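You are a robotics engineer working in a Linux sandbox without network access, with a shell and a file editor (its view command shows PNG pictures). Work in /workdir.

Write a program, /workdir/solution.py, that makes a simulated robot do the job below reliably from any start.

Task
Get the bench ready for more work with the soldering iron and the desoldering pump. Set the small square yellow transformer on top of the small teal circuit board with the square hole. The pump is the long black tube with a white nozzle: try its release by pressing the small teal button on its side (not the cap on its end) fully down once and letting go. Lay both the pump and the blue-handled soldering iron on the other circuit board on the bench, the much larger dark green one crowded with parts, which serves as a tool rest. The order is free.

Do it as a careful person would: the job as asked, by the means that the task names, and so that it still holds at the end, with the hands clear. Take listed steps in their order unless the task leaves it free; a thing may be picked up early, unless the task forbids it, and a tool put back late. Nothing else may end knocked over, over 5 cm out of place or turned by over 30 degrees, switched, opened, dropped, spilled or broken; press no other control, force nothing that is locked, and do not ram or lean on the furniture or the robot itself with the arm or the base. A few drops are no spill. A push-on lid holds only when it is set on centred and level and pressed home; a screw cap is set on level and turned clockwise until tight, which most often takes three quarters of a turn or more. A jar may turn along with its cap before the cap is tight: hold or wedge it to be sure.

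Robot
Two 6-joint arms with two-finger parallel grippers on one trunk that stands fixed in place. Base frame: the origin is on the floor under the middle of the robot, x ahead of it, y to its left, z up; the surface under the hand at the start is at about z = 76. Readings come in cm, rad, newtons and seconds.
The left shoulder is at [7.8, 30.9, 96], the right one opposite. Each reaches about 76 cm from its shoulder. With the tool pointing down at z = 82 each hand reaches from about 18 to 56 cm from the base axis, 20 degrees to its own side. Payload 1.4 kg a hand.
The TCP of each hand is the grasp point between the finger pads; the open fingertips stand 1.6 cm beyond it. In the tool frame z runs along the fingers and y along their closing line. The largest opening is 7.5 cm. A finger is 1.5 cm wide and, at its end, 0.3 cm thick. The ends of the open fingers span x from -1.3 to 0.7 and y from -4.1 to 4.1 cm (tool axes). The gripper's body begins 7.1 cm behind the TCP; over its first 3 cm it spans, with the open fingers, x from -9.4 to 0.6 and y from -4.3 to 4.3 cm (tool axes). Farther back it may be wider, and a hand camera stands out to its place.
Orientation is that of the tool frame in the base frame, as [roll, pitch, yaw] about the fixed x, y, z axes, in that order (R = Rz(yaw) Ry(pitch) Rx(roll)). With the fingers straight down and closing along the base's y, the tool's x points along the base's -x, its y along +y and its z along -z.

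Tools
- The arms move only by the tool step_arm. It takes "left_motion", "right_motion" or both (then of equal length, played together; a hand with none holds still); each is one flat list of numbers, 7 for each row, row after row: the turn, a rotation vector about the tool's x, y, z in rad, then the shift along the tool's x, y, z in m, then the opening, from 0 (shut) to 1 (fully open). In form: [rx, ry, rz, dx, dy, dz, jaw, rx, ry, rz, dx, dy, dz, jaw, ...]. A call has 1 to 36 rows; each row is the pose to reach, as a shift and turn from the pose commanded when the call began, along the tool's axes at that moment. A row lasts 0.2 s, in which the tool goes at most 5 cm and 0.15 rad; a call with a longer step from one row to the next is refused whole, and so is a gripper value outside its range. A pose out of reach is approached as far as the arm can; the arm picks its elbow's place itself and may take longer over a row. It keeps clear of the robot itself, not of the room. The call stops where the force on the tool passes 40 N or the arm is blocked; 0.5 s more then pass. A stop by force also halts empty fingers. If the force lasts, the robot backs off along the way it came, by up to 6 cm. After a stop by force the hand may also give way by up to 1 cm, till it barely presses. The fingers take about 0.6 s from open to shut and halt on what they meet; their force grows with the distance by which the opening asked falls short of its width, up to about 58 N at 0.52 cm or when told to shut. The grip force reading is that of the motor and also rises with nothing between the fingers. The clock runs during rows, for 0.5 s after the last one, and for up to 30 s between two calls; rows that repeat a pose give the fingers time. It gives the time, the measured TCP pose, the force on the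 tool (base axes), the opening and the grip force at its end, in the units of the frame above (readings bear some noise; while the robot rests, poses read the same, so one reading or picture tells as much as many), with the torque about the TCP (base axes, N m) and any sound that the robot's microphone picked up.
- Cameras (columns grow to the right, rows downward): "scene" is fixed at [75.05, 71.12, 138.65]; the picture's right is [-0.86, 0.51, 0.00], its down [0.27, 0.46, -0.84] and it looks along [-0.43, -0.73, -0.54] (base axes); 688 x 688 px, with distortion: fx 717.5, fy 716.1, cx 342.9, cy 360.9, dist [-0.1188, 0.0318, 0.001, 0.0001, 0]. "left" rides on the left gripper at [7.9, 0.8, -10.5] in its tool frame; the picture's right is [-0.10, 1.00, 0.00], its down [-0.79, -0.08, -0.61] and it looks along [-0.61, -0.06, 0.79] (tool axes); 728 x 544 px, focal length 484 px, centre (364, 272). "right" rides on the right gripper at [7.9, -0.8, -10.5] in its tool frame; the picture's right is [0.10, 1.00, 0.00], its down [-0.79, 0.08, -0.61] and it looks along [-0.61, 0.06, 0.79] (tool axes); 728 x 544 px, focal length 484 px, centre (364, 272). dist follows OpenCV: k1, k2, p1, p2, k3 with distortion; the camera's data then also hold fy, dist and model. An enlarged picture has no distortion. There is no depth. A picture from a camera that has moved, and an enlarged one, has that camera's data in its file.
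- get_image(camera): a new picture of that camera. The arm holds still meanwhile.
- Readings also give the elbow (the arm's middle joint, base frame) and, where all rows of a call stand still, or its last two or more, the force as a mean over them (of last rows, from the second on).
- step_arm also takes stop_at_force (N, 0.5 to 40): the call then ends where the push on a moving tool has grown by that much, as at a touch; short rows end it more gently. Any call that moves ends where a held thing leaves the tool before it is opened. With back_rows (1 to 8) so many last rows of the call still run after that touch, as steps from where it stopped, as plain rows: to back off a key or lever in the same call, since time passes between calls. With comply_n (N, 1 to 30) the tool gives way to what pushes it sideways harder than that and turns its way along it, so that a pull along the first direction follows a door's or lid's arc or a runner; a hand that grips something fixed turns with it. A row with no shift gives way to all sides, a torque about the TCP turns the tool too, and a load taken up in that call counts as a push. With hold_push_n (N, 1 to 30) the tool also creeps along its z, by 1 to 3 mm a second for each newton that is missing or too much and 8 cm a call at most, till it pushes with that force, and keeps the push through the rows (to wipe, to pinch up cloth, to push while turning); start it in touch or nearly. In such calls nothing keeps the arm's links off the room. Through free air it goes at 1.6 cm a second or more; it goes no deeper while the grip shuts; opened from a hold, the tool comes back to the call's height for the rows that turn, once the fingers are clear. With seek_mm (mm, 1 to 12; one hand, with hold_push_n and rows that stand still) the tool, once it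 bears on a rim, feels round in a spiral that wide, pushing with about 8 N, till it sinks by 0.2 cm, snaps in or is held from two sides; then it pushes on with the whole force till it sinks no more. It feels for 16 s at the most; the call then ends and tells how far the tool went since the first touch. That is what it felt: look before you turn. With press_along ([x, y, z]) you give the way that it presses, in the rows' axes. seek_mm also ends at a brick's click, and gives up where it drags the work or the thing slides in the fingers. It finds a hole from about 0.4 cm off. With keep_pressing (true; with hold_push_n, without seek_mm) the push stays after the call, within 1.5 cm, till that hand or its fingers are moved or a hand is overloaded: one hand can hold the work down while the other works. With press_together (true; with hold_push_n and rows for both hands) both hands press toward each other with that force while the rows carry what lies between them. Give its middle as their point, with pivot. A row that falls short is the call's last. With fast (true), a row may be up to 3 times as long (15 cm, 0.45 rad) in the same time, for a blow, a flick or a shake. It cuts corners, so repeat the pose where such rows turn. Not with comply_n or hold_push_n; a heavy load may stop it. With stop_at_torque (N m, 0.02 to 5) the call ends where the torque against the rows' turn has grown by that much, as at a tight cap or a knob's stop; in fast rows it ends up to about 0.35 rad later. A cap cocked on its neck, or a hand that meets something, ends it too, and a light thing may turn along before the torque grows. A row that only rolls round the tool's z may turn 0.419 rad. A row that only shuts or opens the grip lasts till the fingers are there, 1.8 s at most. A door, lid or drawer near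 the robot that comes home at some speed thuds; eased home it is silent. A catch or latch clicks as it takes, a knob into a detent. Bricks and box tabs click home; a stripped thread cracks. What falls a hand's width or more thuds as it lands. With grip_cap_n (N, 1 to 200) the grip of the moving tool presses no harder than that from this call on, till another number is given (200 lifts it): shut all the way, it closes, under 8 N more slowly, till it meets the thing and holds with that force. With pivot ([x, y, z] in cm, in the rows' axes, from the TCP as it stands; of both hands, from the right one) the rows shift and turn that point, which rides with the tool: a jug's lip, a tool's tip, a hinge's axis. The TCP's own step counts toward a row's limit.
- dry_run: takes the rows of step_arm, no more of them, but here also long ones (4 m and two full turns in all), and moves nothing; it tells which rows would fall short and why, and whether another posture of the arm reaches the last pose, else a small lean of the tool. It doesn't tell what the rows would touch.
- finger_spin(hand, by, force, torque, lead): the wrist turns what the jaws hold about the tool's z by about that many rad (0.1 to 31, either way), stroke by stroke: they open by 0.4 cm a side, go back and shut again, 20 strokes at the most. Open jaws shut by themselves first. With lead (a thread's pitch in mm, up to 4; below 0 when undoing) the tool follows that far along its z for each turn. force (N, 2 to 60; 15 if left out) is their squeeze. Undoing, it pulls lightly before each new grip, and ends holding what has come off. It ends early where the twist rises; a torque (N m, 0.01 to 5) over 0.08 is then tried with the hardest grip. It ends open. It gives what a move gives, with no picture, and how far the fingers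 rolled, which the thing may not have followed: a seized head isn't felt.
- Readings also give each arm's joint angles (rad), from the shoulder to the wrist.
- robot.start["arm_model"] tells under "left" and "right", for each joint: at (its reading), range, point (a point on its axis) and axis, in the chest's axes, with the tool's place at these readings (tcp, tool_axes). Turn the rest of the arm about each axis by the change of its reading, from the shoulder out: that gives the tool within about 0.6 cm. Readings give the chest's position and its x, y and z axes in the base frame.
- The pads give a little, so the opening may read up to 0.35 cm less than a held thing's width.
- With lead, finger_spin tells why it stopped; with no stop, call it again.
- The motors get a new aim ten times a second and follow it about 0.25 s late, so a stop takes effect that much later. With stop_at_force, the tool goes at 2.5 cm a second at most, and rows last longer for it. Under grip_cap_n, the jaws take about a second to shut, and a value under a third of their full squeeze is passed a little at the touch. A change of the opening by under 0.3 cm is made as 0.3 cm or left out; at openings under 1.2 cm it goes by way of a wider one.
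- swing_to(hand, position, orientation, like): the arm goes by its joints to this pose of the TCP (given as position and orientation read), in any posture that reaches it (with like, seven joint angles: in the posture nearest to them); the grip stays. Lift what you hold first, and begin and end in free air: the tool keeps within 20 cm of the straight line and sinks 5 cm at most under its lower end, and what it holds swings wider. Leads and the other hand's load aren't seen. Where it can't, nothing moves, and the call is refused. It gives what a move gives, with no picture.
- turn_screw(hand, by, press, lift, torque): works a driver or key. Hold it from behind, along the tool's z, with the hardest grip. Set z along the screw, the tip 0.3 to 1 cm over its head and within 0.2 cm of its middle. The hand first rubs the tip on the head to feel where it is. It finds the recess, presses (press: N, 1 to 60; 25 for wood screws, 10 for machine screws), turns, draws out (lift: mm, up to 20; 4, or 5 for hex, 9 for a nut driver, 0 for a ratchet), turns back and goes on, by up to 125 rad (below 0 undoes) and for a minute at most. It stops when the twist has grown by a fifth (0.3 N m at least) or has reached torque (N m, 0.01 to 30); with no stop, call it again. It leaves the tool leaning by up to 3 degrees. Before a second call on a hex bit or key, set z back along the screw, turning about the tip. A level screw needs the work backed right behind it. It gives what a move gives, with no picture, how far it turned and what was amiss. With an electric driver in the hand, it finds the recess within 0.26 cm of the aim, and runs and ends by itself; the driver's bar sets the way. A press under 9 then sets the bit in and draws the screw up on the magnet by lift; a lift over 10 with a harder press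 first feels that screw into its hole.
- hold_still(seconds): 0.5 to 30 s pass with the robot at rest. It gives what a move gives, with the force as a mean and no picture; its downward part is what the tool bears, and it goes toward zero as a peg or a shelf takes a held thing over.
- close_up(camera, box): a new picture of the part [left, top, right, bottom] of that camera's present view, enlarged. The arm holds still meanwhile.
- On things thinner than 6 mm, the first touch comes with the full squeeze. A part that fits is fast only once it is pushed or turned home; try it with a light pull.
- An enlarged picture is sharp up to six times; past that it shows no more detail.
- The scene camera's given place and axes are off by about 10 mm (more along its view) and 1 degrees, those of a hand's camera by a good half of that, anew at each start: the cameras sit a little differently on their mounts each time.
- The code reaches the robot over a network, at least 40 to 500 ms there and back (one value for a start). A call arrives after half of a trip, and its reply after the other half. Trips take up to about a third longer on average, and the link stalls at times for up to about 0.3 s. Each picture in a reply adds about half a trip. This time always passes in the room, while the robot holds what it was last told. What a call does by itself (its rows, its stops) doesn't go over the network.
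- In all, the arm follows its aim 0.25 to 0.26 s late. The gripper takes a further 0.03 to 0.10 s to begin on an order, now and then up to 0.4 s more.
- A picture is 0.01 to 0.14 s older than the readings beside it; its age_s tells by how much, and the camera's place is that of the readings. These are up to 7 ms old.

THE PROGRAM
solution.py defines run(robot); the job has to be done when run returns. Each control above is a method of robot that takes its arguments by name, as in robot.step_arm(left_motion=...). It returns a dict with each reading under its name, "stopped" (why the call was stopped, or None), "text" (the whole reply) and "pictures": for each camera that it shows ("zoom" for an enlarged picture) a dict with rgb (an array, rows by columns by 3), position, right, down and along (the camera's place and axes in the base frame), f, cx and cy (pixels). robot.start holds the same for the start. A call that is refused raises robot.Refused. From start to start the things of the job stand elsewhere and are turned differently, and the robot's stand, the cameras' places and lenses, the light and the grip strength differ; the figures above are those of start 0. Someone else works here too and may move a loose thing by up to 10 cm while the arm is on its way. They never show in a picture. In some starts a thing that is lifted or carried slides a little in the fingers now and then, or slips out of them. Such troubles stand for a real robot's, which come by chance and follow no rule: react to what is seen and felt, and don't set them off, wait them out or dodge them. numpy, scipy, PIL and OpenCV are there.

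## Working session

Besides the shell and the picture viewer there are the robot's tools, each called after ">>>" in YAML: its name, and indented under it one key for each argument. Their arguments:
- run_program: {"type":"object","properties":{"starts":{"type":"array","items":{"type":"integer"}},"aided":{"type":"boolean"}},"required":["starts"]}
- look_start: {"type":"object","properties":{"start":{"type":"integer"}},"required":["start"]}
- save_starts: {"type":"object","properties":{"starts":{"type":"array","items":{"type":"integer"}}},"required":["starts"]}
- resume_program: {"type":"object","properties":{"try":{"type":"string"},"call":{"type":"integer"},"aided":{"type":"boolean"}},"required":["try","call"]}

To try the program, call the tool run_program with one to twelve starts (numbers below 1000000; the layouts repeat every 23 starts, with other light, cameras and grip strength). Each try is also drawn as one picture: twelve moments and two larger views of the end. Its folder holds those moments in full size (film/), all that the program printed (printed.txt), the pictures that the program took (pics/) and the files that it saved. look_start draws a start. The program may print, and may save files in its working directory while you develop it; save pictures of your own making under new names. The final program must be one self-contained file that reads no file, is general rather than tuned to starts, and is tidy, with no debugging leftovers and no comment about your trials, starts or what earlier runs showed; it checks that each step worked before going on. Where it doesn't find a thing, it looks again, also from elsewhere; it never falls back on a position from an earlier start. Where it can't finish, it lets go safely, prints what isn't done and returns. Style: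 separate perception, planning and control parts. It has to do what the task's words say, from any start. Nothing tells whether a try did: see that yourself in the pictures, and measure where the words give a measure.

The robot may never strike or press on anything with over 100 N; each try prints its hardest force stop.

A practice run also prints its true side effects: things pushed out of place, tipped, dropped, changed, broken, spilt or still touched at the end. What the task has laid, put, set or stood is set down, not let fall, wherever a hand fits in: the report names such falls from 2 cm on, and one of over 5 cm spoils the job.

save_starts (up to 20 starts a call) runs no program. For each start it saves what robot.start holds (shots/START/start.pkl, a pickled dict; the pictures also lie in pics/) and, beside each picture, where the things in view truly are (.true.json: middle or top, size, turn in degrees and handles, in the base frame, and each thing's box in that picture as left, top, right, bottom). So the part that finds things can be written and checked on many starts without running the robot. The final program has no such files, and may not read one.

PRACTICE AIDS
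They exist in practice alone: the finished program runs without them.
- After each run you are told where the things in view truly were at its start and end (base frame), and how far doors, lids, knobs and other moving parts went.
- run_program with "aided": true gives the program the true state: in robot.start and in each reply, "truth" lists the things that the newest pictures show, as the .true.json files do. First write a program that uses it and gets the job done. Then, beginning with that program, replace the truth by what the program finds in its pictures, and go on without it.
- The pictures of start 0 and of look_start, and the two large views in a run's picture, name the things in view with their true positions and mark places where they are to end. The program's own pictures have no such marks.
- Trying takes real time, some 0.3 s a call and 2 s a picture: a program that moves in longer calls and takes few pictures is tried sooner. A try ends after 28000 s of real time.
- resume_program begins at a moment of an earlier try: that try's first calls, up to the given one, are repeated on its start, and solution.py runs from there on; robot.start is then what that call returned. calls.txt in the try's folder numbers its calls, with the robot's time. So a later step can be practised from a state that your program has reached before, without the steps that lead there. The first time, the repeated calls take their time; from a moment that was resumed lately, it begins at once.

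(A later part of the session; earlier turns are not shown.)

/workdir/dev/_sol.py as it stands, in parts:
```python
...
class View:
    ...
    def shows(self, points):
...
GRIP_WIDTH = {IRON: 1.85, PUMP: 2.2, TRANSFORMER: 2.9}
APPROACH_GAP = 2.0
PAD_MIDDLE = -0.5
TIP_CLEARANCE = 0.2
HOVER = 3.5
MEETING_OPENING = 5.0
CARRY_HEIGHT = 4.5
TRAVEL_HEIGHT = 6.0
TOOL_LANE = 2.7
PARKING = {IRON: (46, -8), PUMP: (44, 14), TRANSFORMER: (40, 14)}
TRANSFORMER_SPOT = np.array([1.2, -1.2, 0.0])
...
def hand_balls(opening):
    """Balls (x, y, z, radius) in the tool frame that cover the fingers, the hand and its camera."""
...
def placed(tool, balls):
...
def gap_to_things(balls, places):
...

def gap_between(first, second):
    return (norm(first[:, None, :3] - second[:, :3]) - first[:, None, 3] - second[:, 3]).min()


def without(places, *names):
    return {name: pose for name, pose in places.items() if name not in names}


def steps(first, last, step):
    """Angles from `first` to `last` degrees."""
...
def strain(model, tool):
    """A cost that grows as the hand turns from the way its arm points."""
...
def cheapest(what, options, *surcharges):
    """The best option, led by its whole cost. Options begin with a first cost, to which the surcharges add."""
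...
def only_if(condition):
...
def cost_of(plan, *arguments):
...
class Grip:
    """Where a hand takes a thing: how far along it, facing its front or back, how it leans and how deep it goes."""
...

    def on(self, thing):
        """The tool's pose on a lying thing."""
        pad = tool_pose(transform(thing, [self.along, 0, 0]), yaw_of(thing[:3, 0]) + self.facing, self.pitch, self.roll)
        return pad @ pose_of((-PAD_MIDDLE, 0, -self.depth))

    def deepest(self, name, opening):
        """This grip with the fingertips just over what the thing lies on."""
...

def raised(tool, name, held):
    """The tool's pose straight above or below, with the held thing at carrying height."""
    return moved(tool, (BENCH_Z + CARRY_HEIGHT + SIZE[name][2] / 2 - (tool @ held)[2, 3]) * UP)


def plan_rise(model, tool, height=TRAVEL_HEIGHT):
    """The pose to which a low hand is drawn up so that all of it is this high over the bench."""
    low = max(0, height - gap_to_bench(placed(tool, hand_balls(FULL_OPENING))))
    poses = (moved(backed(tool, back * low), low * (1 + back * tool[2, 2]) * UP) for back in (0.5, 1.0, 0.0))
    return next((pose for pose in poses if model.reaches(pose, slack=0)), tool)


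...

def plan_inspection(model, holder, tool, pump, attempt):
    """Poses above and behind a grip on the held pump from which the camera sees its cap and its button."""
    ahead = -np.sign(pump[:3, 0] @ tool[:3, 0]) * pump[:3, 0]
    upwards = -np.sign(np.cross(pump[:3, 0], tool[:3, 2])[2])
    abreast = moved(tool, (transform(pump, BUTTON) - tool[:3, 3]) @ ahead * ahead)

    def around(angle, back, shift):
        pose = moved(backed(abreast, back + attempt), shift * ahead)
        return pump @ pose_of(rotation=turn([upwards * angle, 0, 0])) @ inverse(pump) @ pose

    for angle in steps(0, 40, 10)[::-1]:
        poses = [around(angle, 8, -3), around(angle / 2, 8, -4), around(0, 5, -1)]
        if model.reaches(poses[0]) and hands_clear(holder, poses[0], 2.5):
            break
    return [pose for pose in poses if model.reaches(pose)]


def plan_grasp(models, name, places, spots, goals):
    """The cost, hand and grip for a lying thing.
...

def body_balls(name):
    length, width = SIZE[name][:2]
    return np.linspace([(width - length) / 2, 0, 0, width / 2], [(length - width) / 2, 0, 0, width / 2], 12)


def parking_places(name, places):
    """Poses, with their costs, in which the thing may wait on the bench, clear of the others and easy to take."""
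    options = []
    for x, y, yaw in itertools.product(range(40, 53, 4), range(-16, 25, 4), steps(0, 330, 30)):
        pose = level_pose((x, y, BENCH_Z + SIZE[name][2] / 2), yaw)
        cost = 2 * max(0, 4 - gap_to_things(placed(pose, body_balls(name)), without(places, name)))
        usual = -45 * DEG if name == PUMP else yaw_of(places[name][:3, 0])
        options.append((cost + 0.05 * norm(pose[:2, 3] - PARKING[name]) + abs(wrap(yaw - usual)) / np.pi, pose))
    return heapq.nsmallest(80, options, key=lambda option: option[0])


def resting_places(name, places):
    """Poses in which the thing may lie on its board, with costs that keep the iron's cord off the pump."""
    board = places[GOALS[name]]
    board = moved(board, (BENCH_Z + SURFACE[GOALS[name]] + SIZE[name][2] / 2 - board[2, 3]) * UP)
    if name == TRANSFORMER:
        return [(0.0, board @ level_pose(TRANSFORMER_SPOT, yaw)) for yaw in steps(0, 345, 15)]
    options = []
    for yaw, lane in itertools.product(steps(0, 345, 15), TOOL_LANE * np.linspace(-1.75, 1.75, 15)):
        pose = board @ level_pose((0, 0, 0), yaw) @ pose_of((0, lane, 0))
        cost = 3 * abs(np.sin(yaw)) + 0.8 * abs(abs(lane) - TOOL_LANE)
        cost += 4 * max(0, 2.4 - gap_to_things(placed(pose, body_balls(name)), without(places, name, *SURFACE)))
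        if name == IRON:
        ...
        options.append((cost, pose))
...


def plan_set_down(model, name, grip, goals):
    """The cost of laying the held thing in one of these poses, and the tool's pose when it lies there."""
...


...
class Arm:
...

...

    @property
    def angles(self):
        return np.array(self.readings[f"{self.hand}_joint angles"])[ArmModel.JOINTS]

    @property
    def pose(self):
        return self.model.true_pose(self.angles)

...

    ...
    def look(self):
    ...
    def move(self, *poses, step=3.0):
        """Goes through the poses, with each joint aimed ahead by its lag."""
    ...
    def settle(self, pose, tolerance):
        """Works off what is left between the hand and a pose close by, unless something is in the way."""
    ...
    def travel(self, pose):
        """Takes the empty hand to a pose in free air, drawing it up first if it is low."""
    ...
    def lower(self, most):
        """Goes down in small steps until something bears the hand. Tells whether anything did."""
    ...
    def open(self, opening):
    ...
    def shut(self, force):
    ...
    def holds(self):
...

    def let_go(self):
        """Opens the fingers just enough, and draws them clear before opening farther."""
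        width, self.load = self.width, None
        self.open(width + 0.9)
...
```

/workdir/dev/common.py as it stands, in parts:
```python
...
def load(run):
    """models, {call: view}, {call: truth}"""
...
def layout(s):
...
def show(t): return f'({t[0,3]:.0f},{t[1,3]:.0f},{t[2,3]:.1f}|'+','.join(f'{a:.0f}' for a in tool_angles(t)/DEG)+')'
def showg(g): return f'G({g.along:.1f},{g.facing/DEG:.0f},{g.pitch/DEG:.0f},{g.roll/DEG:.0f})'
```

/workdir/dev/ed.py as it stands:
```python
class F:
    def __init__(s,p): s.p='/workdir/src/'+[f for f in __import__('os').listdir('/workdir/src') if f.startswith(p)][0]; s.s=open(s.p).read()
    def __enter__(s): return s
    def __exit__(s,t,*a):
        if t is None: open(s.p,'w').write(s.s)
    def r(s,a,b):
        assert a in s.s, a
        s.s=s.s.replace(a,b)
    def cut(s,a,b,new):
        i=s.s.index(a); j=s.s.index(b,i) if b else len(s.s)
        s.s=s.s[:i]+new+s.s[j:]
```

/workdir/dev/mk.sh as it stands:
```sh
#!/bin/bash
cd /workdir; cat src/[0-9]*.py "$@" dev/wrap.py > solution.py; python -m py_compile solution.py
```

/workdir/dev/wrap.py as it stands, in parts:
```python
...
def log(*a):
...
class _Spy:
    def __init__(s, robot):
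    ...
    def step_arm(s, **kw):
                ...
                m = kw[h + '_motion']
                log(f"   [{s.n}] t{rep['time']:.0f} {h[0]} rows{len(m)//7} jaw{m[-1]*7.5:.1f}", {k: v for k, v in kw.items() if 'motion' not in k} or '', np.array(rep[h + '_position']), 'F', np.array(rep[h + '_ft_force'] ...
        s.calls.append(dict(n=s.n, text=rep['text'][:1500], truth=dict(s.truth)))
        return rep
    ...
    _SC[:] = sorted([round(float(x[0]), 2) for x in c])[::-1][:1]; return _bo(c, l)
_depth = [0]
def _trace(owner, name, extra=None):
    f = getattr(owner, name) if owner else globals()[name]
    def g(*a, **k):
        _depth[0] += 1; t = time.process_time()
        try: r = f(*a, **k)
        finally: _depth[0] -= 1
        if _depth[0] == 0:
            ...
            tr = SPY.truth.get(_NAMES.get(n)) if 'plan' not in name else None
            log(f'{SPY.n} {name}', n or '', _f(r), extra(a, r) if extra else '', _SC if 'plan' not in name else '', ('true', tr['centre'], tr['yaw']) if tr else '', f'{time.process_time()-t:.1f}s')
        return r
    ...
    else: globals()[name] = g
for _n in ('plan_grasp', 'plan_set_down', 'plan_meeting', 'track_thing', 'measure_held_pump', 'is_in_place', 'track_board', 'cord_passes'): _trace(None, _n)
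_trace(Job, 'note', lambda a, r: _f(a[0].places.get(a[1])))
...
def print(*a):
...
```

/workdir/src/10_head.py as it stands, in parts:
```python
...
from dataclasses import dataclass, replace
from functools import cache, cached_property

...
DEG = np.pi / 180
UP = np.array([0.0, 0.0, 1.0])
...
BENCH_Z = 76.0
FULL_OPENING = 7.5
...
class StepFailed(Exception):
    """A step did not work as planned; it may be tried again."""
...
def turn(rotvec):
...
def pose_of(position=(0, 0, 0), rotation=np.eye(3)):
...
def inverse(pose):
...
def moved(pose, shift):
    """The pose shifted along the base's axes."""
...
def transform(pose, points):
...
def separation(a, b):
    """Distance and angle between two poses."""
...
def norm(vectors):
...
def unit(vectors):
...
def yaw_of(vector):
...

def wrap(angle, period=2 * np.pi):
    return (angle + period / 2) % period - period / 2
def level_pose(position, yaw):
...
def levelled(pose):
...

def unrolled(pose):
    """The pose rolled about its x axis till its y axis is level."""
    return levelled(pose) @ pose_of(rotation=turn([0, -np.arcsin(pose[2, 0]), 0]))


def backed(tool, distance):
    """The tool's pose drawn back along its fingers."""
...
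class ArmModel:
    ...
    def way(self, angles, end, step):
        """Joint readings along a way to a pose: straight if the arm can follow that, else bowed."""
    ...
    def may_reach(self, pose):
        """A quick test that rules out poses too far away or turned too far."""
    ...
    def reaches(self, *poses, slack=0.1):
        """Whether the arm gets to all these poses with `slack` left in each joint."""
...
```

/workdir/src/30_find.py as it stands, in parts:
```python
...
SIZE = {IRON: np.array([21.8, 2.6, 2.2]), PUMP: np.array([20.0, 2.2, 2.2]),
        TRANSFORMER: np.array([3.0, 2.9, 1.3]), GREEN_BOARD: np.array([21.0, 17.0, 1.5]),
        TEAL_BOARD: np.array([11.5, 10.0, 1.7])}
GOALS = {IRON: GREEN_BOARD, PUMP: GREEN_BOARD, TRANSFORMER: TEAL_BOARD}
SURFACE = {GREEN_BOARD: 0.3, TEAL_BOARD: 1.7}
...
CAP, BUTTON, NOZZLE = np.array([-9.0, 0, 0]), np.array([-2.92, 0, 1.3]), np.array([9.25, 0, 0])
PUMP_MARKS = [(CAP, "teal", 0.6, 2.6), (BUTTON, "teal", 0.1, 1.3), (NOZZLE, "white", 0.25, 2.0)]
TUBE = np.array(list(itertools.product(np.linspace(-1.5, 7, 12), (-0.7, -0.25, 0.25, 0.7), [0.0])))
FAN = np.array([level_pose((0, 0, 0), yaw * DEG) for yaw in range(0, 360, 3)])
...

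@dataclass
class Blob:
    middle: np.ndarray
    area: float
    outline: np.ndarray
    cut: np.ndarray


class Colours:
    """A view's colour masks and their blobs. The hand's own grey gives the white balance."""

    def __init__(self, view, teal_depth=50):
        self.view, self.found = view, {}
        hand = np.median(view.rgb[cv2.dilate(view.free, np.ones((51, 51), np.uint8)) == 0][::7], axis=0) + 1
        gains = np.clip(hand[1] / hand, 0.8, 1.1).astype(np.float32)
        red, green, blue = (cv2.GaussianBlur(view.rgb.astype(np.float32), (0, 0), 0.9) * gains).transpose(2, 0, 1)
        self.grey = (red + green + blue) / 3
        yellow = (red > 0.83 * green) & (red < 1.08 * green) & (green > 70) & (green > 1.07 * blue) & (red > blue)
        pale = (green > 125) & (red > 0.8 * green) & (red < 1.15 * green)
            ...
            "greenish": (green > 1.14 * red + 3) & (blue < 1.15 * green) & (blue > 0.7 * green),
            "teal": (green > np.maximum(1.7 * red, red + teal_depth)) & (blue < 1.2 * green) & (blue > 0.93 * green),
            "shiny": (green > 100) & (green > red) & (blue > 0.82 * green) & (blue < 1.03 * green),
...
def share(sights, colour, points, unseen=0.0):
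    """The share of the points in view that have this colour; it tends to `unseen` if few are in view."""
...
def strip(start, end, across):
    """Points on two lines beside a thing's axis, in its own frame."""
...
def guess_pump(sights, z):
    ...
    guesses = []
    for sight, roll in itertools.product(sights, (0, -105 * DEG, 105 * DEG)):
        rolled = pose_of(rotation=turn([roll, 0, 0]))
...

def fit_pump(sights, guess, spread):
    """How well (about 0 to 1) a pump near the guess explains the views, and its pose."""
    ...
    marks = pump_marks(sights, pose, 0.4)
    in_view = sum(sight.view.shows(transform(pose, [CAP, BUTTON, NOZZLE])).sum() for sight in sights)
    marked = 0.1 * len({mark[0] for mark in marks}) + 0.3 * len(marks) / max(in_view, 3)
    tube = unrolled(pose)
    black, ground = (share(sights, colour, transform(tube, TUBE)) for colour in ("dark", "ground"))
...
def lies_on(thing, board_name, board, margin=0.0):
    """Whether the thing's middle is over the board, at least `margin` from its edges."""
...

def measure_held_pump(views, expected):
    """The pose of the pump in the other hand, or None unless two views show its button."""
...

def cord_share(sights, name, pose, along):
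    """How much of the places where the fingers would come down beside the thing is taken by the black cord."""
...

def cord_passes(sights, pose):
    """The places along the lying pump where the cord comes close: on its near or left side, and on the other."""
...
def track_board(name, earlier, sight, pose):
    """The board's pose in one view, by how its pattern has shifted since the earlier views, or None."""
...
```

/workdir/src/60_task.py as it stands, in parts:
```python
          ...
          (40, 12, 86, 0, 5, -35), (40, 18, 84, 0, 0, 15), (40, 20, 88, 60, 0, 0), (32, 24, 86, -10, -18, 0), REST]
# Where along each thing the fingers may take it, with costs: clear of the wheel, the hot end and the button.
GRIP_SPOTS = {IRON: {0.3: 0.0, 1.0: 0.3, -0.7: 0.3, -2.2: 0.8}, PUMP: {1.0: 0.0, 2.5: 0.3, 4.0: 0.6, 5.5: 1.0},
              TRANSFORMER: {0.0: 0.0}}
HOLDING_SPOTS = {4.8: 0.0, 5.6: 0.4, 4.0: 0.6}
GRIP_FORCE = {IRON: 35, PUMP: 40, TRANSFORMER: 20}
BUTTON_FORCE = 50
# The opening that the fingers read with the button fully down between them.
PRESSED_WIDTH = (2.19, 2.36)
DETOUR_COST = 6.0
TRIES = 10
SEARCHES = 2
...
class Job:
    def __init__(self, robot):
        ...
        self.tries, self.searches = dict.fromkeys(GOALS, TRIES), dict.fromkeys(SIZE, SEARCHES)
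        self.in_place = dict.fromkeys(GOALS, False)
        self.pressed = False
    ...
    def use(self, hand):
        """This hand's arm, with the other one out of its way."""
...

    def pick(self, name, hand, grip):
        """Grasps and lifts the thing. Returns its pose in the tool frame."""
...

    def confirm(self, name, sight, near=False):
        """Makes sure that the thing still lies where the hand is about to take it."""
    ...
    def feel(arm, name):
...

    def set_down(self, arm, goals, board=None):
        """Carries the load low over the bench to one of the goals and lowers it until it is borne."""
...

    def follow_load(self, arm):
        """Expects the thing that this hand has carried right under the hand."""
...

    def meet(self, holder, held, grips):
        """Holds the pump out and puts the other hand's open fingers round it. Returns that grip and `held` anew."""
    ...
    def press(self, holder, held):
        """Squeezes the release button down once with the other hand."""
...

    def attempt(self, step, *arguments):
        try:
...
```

View /workdir/runs/011_start11/film.png

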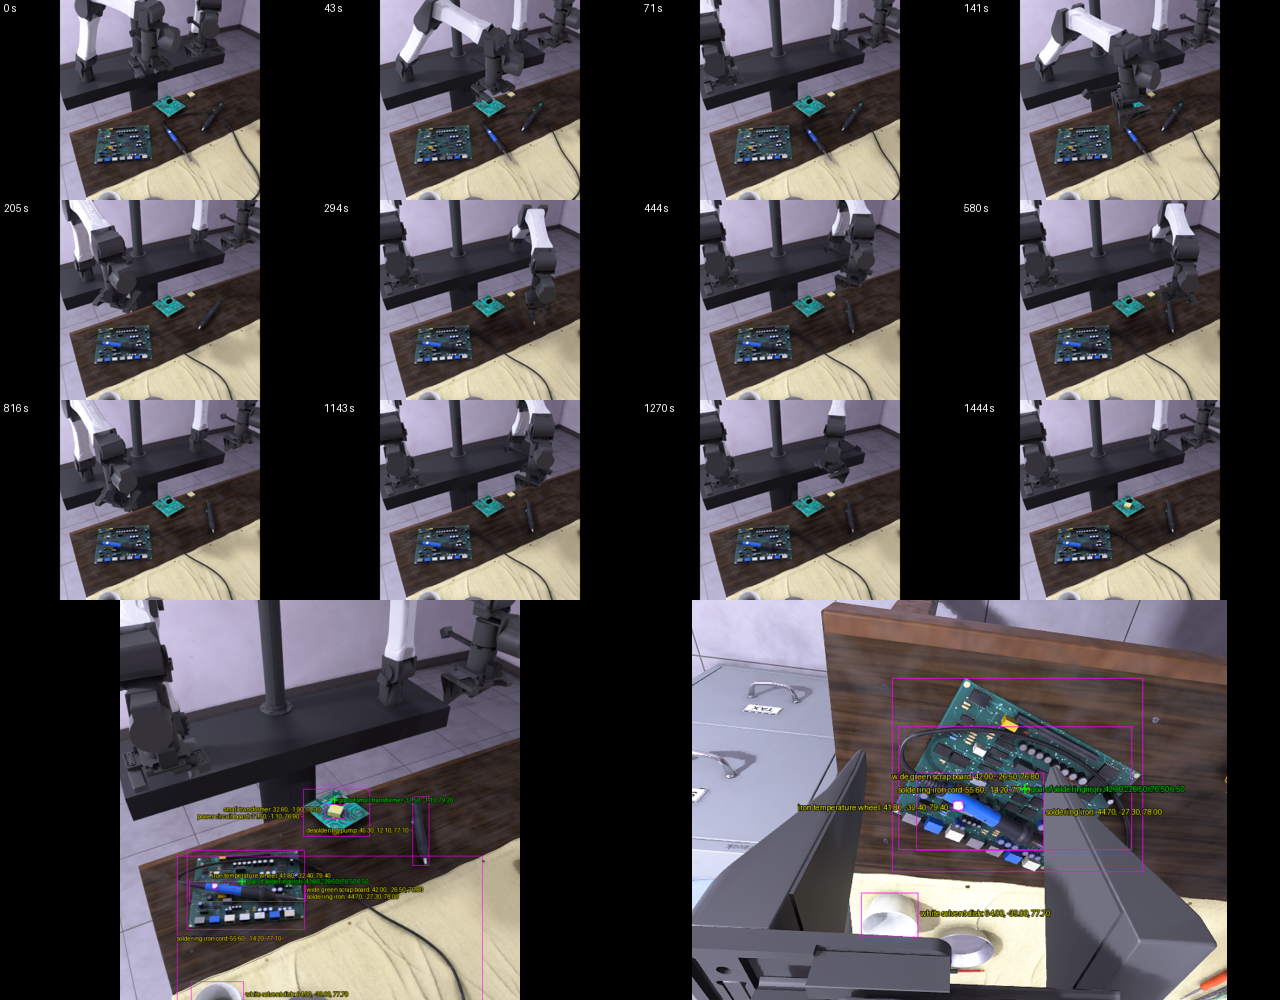

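```bash
cd /workdir && rm -rf dev/src_two && cp -r src dev/src_two && cp dev/wrap.py dev/src_two/ && rm -rf runs/011_*/pics && cd dev && export OMP_NUM_THREADS=1 OPENBLAS_NUM_THREADS=1
cat > /tmp/e.py <<'E'
from ed import F
with F('10') as f:
    f.r('''def wrap(angle''','''def roll_of(pose):
    return np.arctan2(pose[2, 1], pose[2, 2])


def wrap(angle''')
    f.r('''def unrolled(pose):
    """The pose rolled about its x axis till its y axis is level."""
    return levelled(pose) @ pose_of(rotation=turn([0, -np.arcsin(pose[2, 0]), 0]))
''','''def with_roll(pose, roll):
    """The pose turned about its x axis till it has this roll."""
    return levelled(pose) @ pose_of(rotation=turn([0, -np.arcsin(pose[2, 0]), 0]) @ turn([roll, 0, 0]))
''')
with F('30') as f:
    f.r("unrolled(pose)","with_roll(pose, 0)")
    f.cut('def measure_held_pump','def cord_share','')
    f.r("def __init__(self, view, teal_depth=50):","def __init__(self, view):")
    f.r("red + teal_depth","red + 50")
    f.r("(0, -105 * DEG, 105 * DEG)):","(0, -ON_ITS_SIDE, ON_ITS_SIDE)):")
    f.r("TUBE = np.array(","ON_ITS_SIDE = 112 * DEG\nTUBE = np.array(")
    f.r('''def fit_pump(''','''def button_exposure(sights, pose):
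    """In about how many of the views the button of a pump in this pose would show."""
    button = transform(pose, [BUTTON])
    return sum(np.clip(0.7 + 2 * unit(sight.view.eye - button[0]) @ pose[:3, 2], 0, 1)
               for sight in sights if sight.view.shows(button)[0])


def fit_pump(''')
    f.r('''    in_view = sum(sight.view.shows(transform(pose, [CAP, BUTTON, NOZZLE])).sum() for sight in sights)
    marked = 0.1 * len({mark[0] for mark in marks}) + 0.3 * len(marks) / max(in_view, 3)
''','''    kinds = {mark[0] for mark in marks}
    if 1 not in kinds and button_exposure(sights, pose) > 1.0:
        pose = min(pose, with_roll(pose, -ON_ITS_SIDE), with_roll(pose, ON_ITS_SIDE), key=partial(button_exposure, sights))
    in_view = sum(sight.view.shows(transform(pose, [CAP, BUTTON, NOZZLE])).sum() for sight in sights)
    marked = 0.1 * len(kinds) + 0.3 * len(marks) / max(in_view, 3)
''')
    f.r('''def cord_passes(''','''def clutter(sights, name, pose, spot):
    """How much of the bench round the middle of a spot is taken by black things other than this one."""
    points = transform(spot, np.vstack([strip(-5, 3, across) for across in (0.3, 0.9, 1.5, 2.1, 2.7)]) - 0.7 * UP)
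    own = (abs(transform(inverse(levelled(pose)), points)) < SIZE[name] / 2 + 1.5).all(axis=1)
    return share(sights, "dark", points[~own])


def cord_passes(''')
with F('10') as f:
    f.r("from functools import cache, cached_property","from functools import cache, cached_property, partial")
with F('40') as f:
    f.r("MEETING_OPENING = 5.0\n","")
    f.r("PUMP: (44, 14), TRANSFORMER","PUMP: (45, 5), TRANSFORMER")
    f.cut('def gap_between','def without','')
    f.r('''    def on(self, thing):''','''    @property
    def twist(self):
        """The hand's lean about the thing's own x axis."""
        return self.roll * np.cos(self.facing)

    def on(self, thing):''')
    f.r('''def raised(''','''@dataclass
class Handling:
    """What a hand is to do with a thing.

    `spots` gives the cost of each place along it that the fingers may take, and `width` its width there. `goals`
    are the poses in which it may be laid down, with their costs; with none it stays where it is. The twists tell
    how the hand should lean about its length when it takes it and when it lets go.
    """

    name: str
    spots: dict
    width: float
    goals: list
    first_twist: float = 0.0
    last_twist: float = 0.0


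def raised(''')
    f.cut('def plan_inspection','def body_balls','''def plan_grasp(models, handling, places):
    """The cost of this handling, with the best hand and grip for it."""
    name, thing, opening = handling.name, places[handling.name], handling.width + APPROACH_GAP
    others = {other: pose for other, pose in without(places, name).items() if not lies_on(thing, other, pose, 0)}
    balls, options = hand_balls(opening), []
    for facing, pitch, roll in itertools.product((0, np.pi), steps(-20, 40, 5), steps(-25, 25, 5)):
        shape = Grip(0.0, facing, pitch, roll).deepest(name, opening)
        for along, cost in handling.spots.items():
            grip = replace(shape, along=along)
            tool = grip.on(thing)
            gap = gap_to_things(placed(tool, balls), others)
            cost += (pitch / (30 * DEG)) ** 2 + ((grip.twist - handling.first_twist) / (10 * DEG)) ** 2
            cost += 2 * max(0, 1 - gap) + 40 * max(0, 0.3 - gap)
            options += [(cost + strain(model, tool) + 0.3 * (hand == "left"), hand, grip)
                        for hand, model in models.items() if model.may_reach(tool)]

    @cache
    def next_step(hand, grip):
        return cost_of(plan_set_down, models[hand], handling, grip) if handling.goals else 0.0

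    def reach(hand, grip):
        tool = grip.on(thing)
        return only_if(models[hand].reaches(tool, backed(tool, HOVER), moved(tool, CARRY_HEIGHT * UP)))

    def outlook(hand, grip):
        plain = Grip(min(handling.spots, key=handling.spots.get), grip.facing, grip.pitch, 0.0)
        return np.clip(next_step(hand, plain) - 1.0, 0, 20)

    def proof(hand, grip):
        return max(0, next_step(hand, grip) - outlook(hand, grip) - 1.5)

    return cheapest(f"grasp the {name}", options, outlook, reach, proof)


''')
    f.cut('def parking_places','def resting_places','''def parking_places(name, places, sights):
    """Poses, with their costs, in which the thing may wait on the bench, clear of all else and easy to take."""
    options = []
    for x, y, yaw in itertools.product(range(40, 53, 3), range(-16, 25, 3), steps(0, 330, 30)):
        pose = level_pose((x, y, BENCH_Z + SIZE[name][2] / 2), yaw)
        cost = 2 * max(0, 4 - gap_to_things(placed(pose, body_balls(name)), without(places, name)))
        cost += 0.12 * norm(pose[:2, 3] - PARKING[name]) + abs(wrap(yaw - yaw_of(places[name][:3, 0]))) / np.pi
        options.append((cost + 30 * clutter(sights, name, places[name], pose), pose))
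    options = heapq.nsmallest(80, options, key=lambda option: option[0])
    return [(cost - options[0][0], pose) for cost, pose in options]


''')
    f.cut('def plan_set_down',None,'''def plan_set_down(model, handling, grip):
    """The cost of laying the held thing down in one of its goals, and the tool's pose when it lies there."""
    options = []
    shapes = [replace(grip, roll=roll).deepest(handling.name, handling.width) for roll in steps(-25, 25, 5)]
    for (cost, pose), shape in itertools.product(handling.goals, shapes):
        tool = pose @ shape.pose
        if cost < 8 and model.may_reach(tool):
            options.append((cost + ((shape.twist - handling.last_twist) / (10 * DEG)) ** 2 + strain(model, tool), tool))
    return cheapest(f"set the {handling.name} down", options,
                    lambda tool: only_if(model.reaches(tool, moved(tool, 5 * UP))))


def laying(name, places):
    """Takes the thing to its board."""
    return Handling(name, GRIP_SPOTS[name], GRIP_WIDTH[name], resting_places(name, places))


def parking(name, places, sights, roll=0.0):
    """Takes the thing to a handy place on the bench, and rolls it by this much on the way."""
    twist = np.clip(roll / 2, -MOST_TWIST, MOST_TWIST)
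    return Handling(name, GRIP_SPOTS[name], GRIP_WIDTH[name], parking_places(name, places, sights), -twist, twist)


def button_slant(pump):
    """How far the pump is rolled from where its button points straight sideways."""
    return wrap(roll_of(pump) - np.pi / 2, np.pi)


def squeezing(places):
    """Takes the lying pump with one pad on its button and the other on the tube behind it."""
    return Handling(PUMP, {BUTTON[0]: 0.0}, BUTTON_SPAN, [], button_slant(places[PUMP]) / 2)


''')
    f.r('''APPROACH_GAP = 2.0
''','''# Where along each thing the fingers may take it, with costs: clear of the wheel, the hot end and the button.
GRIP_SPOTS = {IRON: {0.3: 0.0, 1.0: 0.3, -0.7: 0.3, -2.2: 0.8}, PUMP: {1.0: 0.0, 2.5: 0.3, 4.0: 0.6, 5.5: 1.0},
              TRANSFORMER: {0.0: 0.0}}
BUTTON_SPAN = 3.0
MOST_TWIST = 20 * DEG
APPROACH_GAP = 2.0
''')
with F('60') as f:
    f.cut('# Where along each thing','GRIP_FORCE =','')
    f.r("DETOUR_COST = 6.0\n","MOST_SLANT = 36 * DEG\nDETOUR_COST = 2.5\n")
    f.r("TRIES = 10","TRIES = 12")
    f.cut('    def pick(','    def confirm(','''    def plan(self, handling):
        """The cost of a handling, with the cord's place in mind, and the hand and grip for it."""
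        name = handling.name
        spots = {along: cost + 12 * cord_share(self.sights[name], name, self.places[name], along)
                 for along, cost in handling.spots.items()}
        with suppress(StepFailed):
            return plan_grasp(self.models, replace(handling, spots=spots), self.places)
        return np.inf, None, None

    def straddle(self, arm, handling, grip):
        """Brings the fingers down on both sides of the thing, looking on the way. Returns the grip that they have."""
        name, width = handling.name, handling.width
        hover = plan_rise(arm.model, grip.on(self.places[name]))
        arm.travel(plan_rise(arm.model, hover, TRAVEL_HEIGHT + 3))
        arm.move(hover, step=1.0)
        arm.open(FULL_OPENING)
        self.confirm(name, arm.look())
        arm.open(width + APPROACH_GAP)
        arm.move(backed(grip.on(self.places[name]), HOVER), grip.on(self.places[name]), step=0.7)
        arm.settle(grip.on(self.places[name]), 0.25)
        self.confirm(name, arm.look(), near=True)
        arm.open(width + 0.7)
        grip = grip.deepest(name, width + 0.4)
        arm.settle(grip.on(self.places[name]), 0.12)
        return grip

''')
    f.cut('    def set_down(','    def follow_load(','''    def lift(self, arm, name, grip):
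        arm.shut(GRIP_FORCE[name])
        self.feel(arm, name)
        arm.load, self.in_place[name] = (name, grip), False
        rise = BENCH_Z + CARRY_HEIGHT + SIZE[name][2] / 2 - self.places[name][2, 3]
        arm.move(moved(grip.on(self.places[name]), rise * UP), step=0.8)
        self.feel(arm, name)

    def set_down(self, arm, handling):
        """Carries the load low over the bench to one of its goals and lowers it until it is borne."""
        name, grip = arm.load
        tool, board = plan_set_down(arm.model, handling, grip)[1], GOALS[name]
        on_board = lies_on(tool, board, self.places[board])
        self.use(arm.hand).move(moved(tool, (CARRY_HEIGHT - on_board * SURFACE[board]) * UP), step=1.6)
        self.feel(arm, name)
        pose = track_board(board, self.sights[board], arm.look(), self.places[board]) if on_board else None
        if pose is not None and separation(pose, self.places[board])[0] > 1.5:
            self.places[board] = pose
            raise StepFailed(f"the {board} is no longer where it was seen")
        arm.move(moved(tool, (2.0 if on_board else 0.8) * UP), step=0.7)
        if not arm.lower(4.0):
            raise StepFailed(f"nothing bears the {name}")
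        self.follow_load(arm)
        arm.let_go()

    def parking(self, name, roll=0.0):
        return parking(name, self.places, self.sights[name] + self.sights[GOALS[name]], roll)

''')
    f.cut('    def meet(','    def attempt(','''    def press(self, arm):
        """Squeezes the release button down once and lets it go."""
        arm.shut(BUTTON_FORCE)
        self.pressed = PRESSED_WIDTH[0] < arm.width < PRESSED_WIDTH[1]
        arm.let_go(BUTTON_SPAN)
        if not self.pressed:
            raise StepFailed("the fingers did not get the button down")

    def advance(self, name):
        """Does the next thing that this one needs, or first lays it down more handily if it lies awkwardly for that."""
        to_press = name == PUMP and not self.pressed
        slant = button_slant(self.places[name]) if to_press else 0.0
        handling = squeezing(self.places) if to_press else laying(name, self.places)
        plan = self.plan(handling) if abs(slant) < MOST_SLANT else (np.inf, None, None)
        if plan[0] > DETOUR_COST:
            detour = self.parking(name, -slant)
            other = self.plan(detour)
            if plan[0] > other[0] + DETOUR_COST * 3 ** self.detours[name]:
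                handling, plan = detour, other
                self.detours[name] += 1
        cost, hand, grip = plan
        if cost == np.inf:
            raise StepFailed(f"there is no way to grasp the {name}")
        arm = self.use(hand)
        grip = self.straddle(arm, handling, grip)
        if handling.goals:
            self.lift(arm, name, grip)
            self.set_down(arm, handling)
        else:
            self.press(arm)

    def free_hands(self):
        """Takes the empty hands away, and sets down on the bench what a hand still holds."""
        for arm in self.arms.values():
            if arm.load and arm.holds and not self.attempt(self.set_down, arm, self.parking(arm.load[0])) and arm.holds:
                self.attempt(arm.lower, arm.pose[2, 3] - BENCH_Z)
            if arm.load:
                self.follow_load(arm)
            if arm.opening < FULL_OPENING:
                self.attempt(arm.let_go)
            self.attempt(self.rest, arm.hand)
            self.attempt(arm.open, FULL_OPENING)

''')
    f.r('''        self.in_place = dict''','''        self.detours = dict.fromkeys(GOALS, 0)
        self.in_place = dict''')
with F('40') as f:
    f.cut('def raised(','def plan_rise','')
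with F('50') as f:
    f.r('''    def let_go(self):
        """Opens the fingers just enough, and draws them clear before opening farther."""
        width, self.load = self.width, None''','''    def let_go(self, width=0.0):
        """Opens the fingers just enough, and draws them clear before opening farther."""
        width, self.load = max(width, self.width), None''')
E
PYTHONPATH=. python /tmp/e.py
python - <<'E'
s=open('wrap.py').read()
s=s.replace("'plan_meeting', ","").replace("'measure_held_pump', ","")
s=s.replace("'OOR' if 'out of reach' in rep['text'] else '')","'OOR' if 'out of reach' in rep['text'] else '')\n                if kw.get('grip_cap_n') == BUTTON_FORCE: log(s.n, 'SQUEEZE', rep[h + '_width'], rep[h + '_gripper_force'], {k: v for k, v in s.truth.get('pump release button', {}).items() if k not in ('name', 'box', 'size')})")
s=s.replace("('true', tr['centre'], tr['yaw']) if tr else ''","('true', tr['centre'], tr['yaw'], *([_roll()] if n == PUMP else [])) if tr else ''")
s=s.replace("_depth = [0]\n","_depth = [0]\ndef _roll():\n    T = SPY.truth\n    if 'pump release button' not in T: return None\n    z = -np.array(T['pump release button']['axis']); y = T['desoldering pump']['yaw'] * DEG\n    return round(np.arctan2(z[0] * np.sin(y) - z[1] * np.cos(y), z[2]) / DEG)\n")
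open('wrap.py','w').write(s)
E
cat > plan.py <<'E'
from common import *
from multiprocessing import Pool
def P_(M,hd,P):
    try: return plan_grasp(M,hd,P)
    except StepFailed: return np.inf,None,None
def one(s):
    M,P=layout(s); out=[str(s)]; t=time.time(); pressed=False
    for name in ((PUMP,IRON,TRANSFORMER) if s in (10,16,21) else GOALS):
        det=0; out.append('|')
        for k in range(6):
            tp=name==PUMP and not pressed; sl=button_slant(P[name]) if tp else 0; kind='Q' if tp else 'L'
            hd=squeezing(P) if tp else laying(name,P); pl=P_(M,hd,P) if abs(sl)<MOST_SLANT else (np.inf,0,0)
            if pl[0]>DETOUR_COST:
                d=parking(name,P,[],-sl); o=P_(M,d,P)
                if pl[0]>o[0]+DETOUR_COST*3**det: hd,pl,kind=d,o,'P'; det+=1
            if pl[0]==np.inf: out.append('FAIL'); break
            c,h,g=pl; out.append(f'{kind}{h[0]}{c:.1f}'+showg(g)[1:]*(name==PUMP))
            if not hd.goals: pressed=True; continue
            c,tool=plan_set_down(M[h],hd,g); held=inverse(g.on(P[name]))@P[name]; P[name]=tool@held
            if kind=='P': out.append(f'>({P[name][0,3]:.0f},{P[name][1,3]:.0f},y{yaw_of(P[name][:3,0])/DEG:.0f},r{roll_of(P[name])/DEG:.0f})')
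            if kind=='L': out.append(f'S{c:.1f}'); break
    return ' '.join(out)+f' {time.time()-t:.0f}s'
with Pool(2) as p: print(*p.map(one,list(map(int,sys.argv[1:])) or range(23),1),sep='\n')
E
python plan.py; ./mk.sh
```

```text
0 | Lr0.3 S-0.2 | Pl1.0(1.0,0,20,-15) >(46,5,y-90,r64) Ql0.6(-2.9,0,10,-10) Lr0.5(1.0,180,20,0) S0.3 | Ll0.3 S0.0 5s
1 | Lr1.4 S-0.2 | Pl0.7(1.0,180,5,15) >(52,2,y-120,r65) Qr1.4(-2.9,180,35,10) Lr0.7(1.0,180,20,-5) S0.3 | Lr0.0 S0.0 7s
2 | Lr1.3 S-0.4 | Pl0.8(1.0,0,5,-15) >(46,8,y-120,r65) Ql0.8(-2.9,0,0,-10) Lr0.4(1.0,180,20,0) S0.1 | Ll0.3 S0.0 9s
3 | Lr1.3 S0.2 | Pr0.0(1.0,180,0,20) >(46,5,y-90,r70) Ql0.5(-2.9,0,10,-10) Lr0.5(1.0,180,20,0) S0.0 | Ll0.3 S0.0 5s
4 | Lr2.0 S-0.6 | Pl3.4(1.0,180,-10,5) >(52,8,y-120,r54) Qr3.4(-2.9,180,40,5) Lr1.0(1.0,180,30,0) S0.0 | Ll0.5 S0.0 12s
5 | Lr0.3 S-0.0 | Pl0.9(1.0,0,15,-15) >(46,5,y-90,r80) Ql0.4(-2.9,0,0,-5) Lr0.5(1.0,180,20,0) S0.2 | Ll0.4 S0.0 5s
6 | Lr0.4 S-0.1 | Pl1.6(1.0,0,30,-15) >(49,2,y-90,r65) Ql1.4(-2.9,0,20,-5) Lr0.5(1.0,180,20,0) S0.0 | Ll0.3 S0.0 5s
7 | Lr1.6 S-0.1 | Pl0.3(1.0,180,0,20) >(46,2,y-120,r70) Qr0.7(-2.9,180,25,10) Lr0.1(1.0,180,10,0) S0.0 | Ll0.3 S0.0 8s
8 | Lr1.3 S-0.3 | Pl3.5(1.0,180,-15,5) >(52,5,y-120,r54) Qr1.9(-2.9,180,40,15) Lr0.7(1.0,180,25,0) S0.2 | Ll0.4 S0.0 10s
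9 | Lr0.1 S-0.1 | Pl0.8(1.0,0,10,-15) >(46,5,y-90,r64) Ql0.6(-2.9,0,10,-10) Lr0.5(1.0,180,20,0) S0.0 | Ll0.3 S0.0 5s
10 | Pr5.0(5.5,180,40,5) >(49,8,y-90,r68) Ql0.7(-2.9,0,15,-10) Lr1.0(1.0,180,25,-5) S0.0 | Lr0.7 S0.6 | Ll0.3 S0.0 8s
11 | Lr0.3 S0.8 | Pl0.6(1.0,0,15,-20) >(46,5,y-60,r84) Ql0.3(-2.9,0,0,-5) Lr0.7(1.0,180,15,-5) S0.1 | Lr0.0 S0.0 6s
12 | Lr1.4 S-0.5 | Pl3.4(1.0,180,-10,5) >(52,8,y-90,r54) Ql2.1(-2.9,180,-20,10) Lr1.6(1.0,180,35,-5) S0.0 | Ll0.3 S0.0 8s
13 | Lr1.0 S0.0 | Pl0.7(1.0,0,0,-15) >(46,5,y-90,r64) Ql0.6(-2.9,0,10,-10) Lr0.5(1.0,180,20,0) S0.3 | Ll0.3 S0.0 10s
14 | Lr0.3 S0.4 | Pl0.3(1.0,0,0,-20) >(46,5,y-90,r70) Ql0.5(-2.9,0,10,-10) Lr0.5(1.0,180,20,0) S0.0 | Ll0.3 S0.0 5s
15 | Lr0.4 S-0.1 | Pr2.3(2.5,180,40,15) >(46,5,y-90,r65) Ql0.6(-2.9,0,10,-10) Lr0.5(1.0,180,20,0) S0.3 | Ll0.3 S0.0 7s
16 | Pl1.3(1.0,0,25,-15) >(46,11,y-60,r80) Ql0.3(-2.9,0,0,-5) Lr2.5(1.0,180,10,-15) S-0.2 | Lr0.4 S0.4 | Ll0.3 S0.0 21s
17 | Lr1.3 S0.7 | Pl1.3(1.0,0,25,-15) >(46,5,y-90,r65) Ql0.6(-2.9,0,10,-10) Lr0.5(1.0,180,20,0) S1.1 | Lr0.4 S0.0 5s
18 | Lr1.4 S0.6 | Pl1.6(1.0,0,30,-15) >(49,5,y-60,r65) Ql0.5(-2.9,0,10,-10) Lr1.5(1.0,0,-5,10) S1.1 | Lr0.3 S0.0 6s
19 | Lr0.1 S0.5 | Pl0.3(1.0,0,0,-20) >(46,5,y-90,r69) Ql0.5(-2.9,0,10,-10) Lr0.5(1.0,180,20,0) S0.1 | Ll0.4 S0.0 4s
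20 | Lr1.3 S-0.2 | Pl1.7(1.0,180,0,10) >(46,5,y-120,r59) Qr1.0(-2.9,180,30,15) Lr0.3(1.0,180,15,0) S0.2 | Ll0.3 S0.0 9s
21 | Pl0.4(1.0,0,10,-20) >(49,14,y-30,r89) Ql0.3(-2.9,0,0,0) Ll0.6(1.0,0,5,0) S1.3 | Lr1.0 S0.1 | Ll0.5 S0.0 6s
22 | Lr0.4 S-0.4 | Pr1.4(1.0,180,35,20) >(46,5,y-120,r70) Ql0.9(-2.9,180,0,5) Lr0.3(1.0,180,15,0) S0.0 | Ll0.3 S0.0 6s
```

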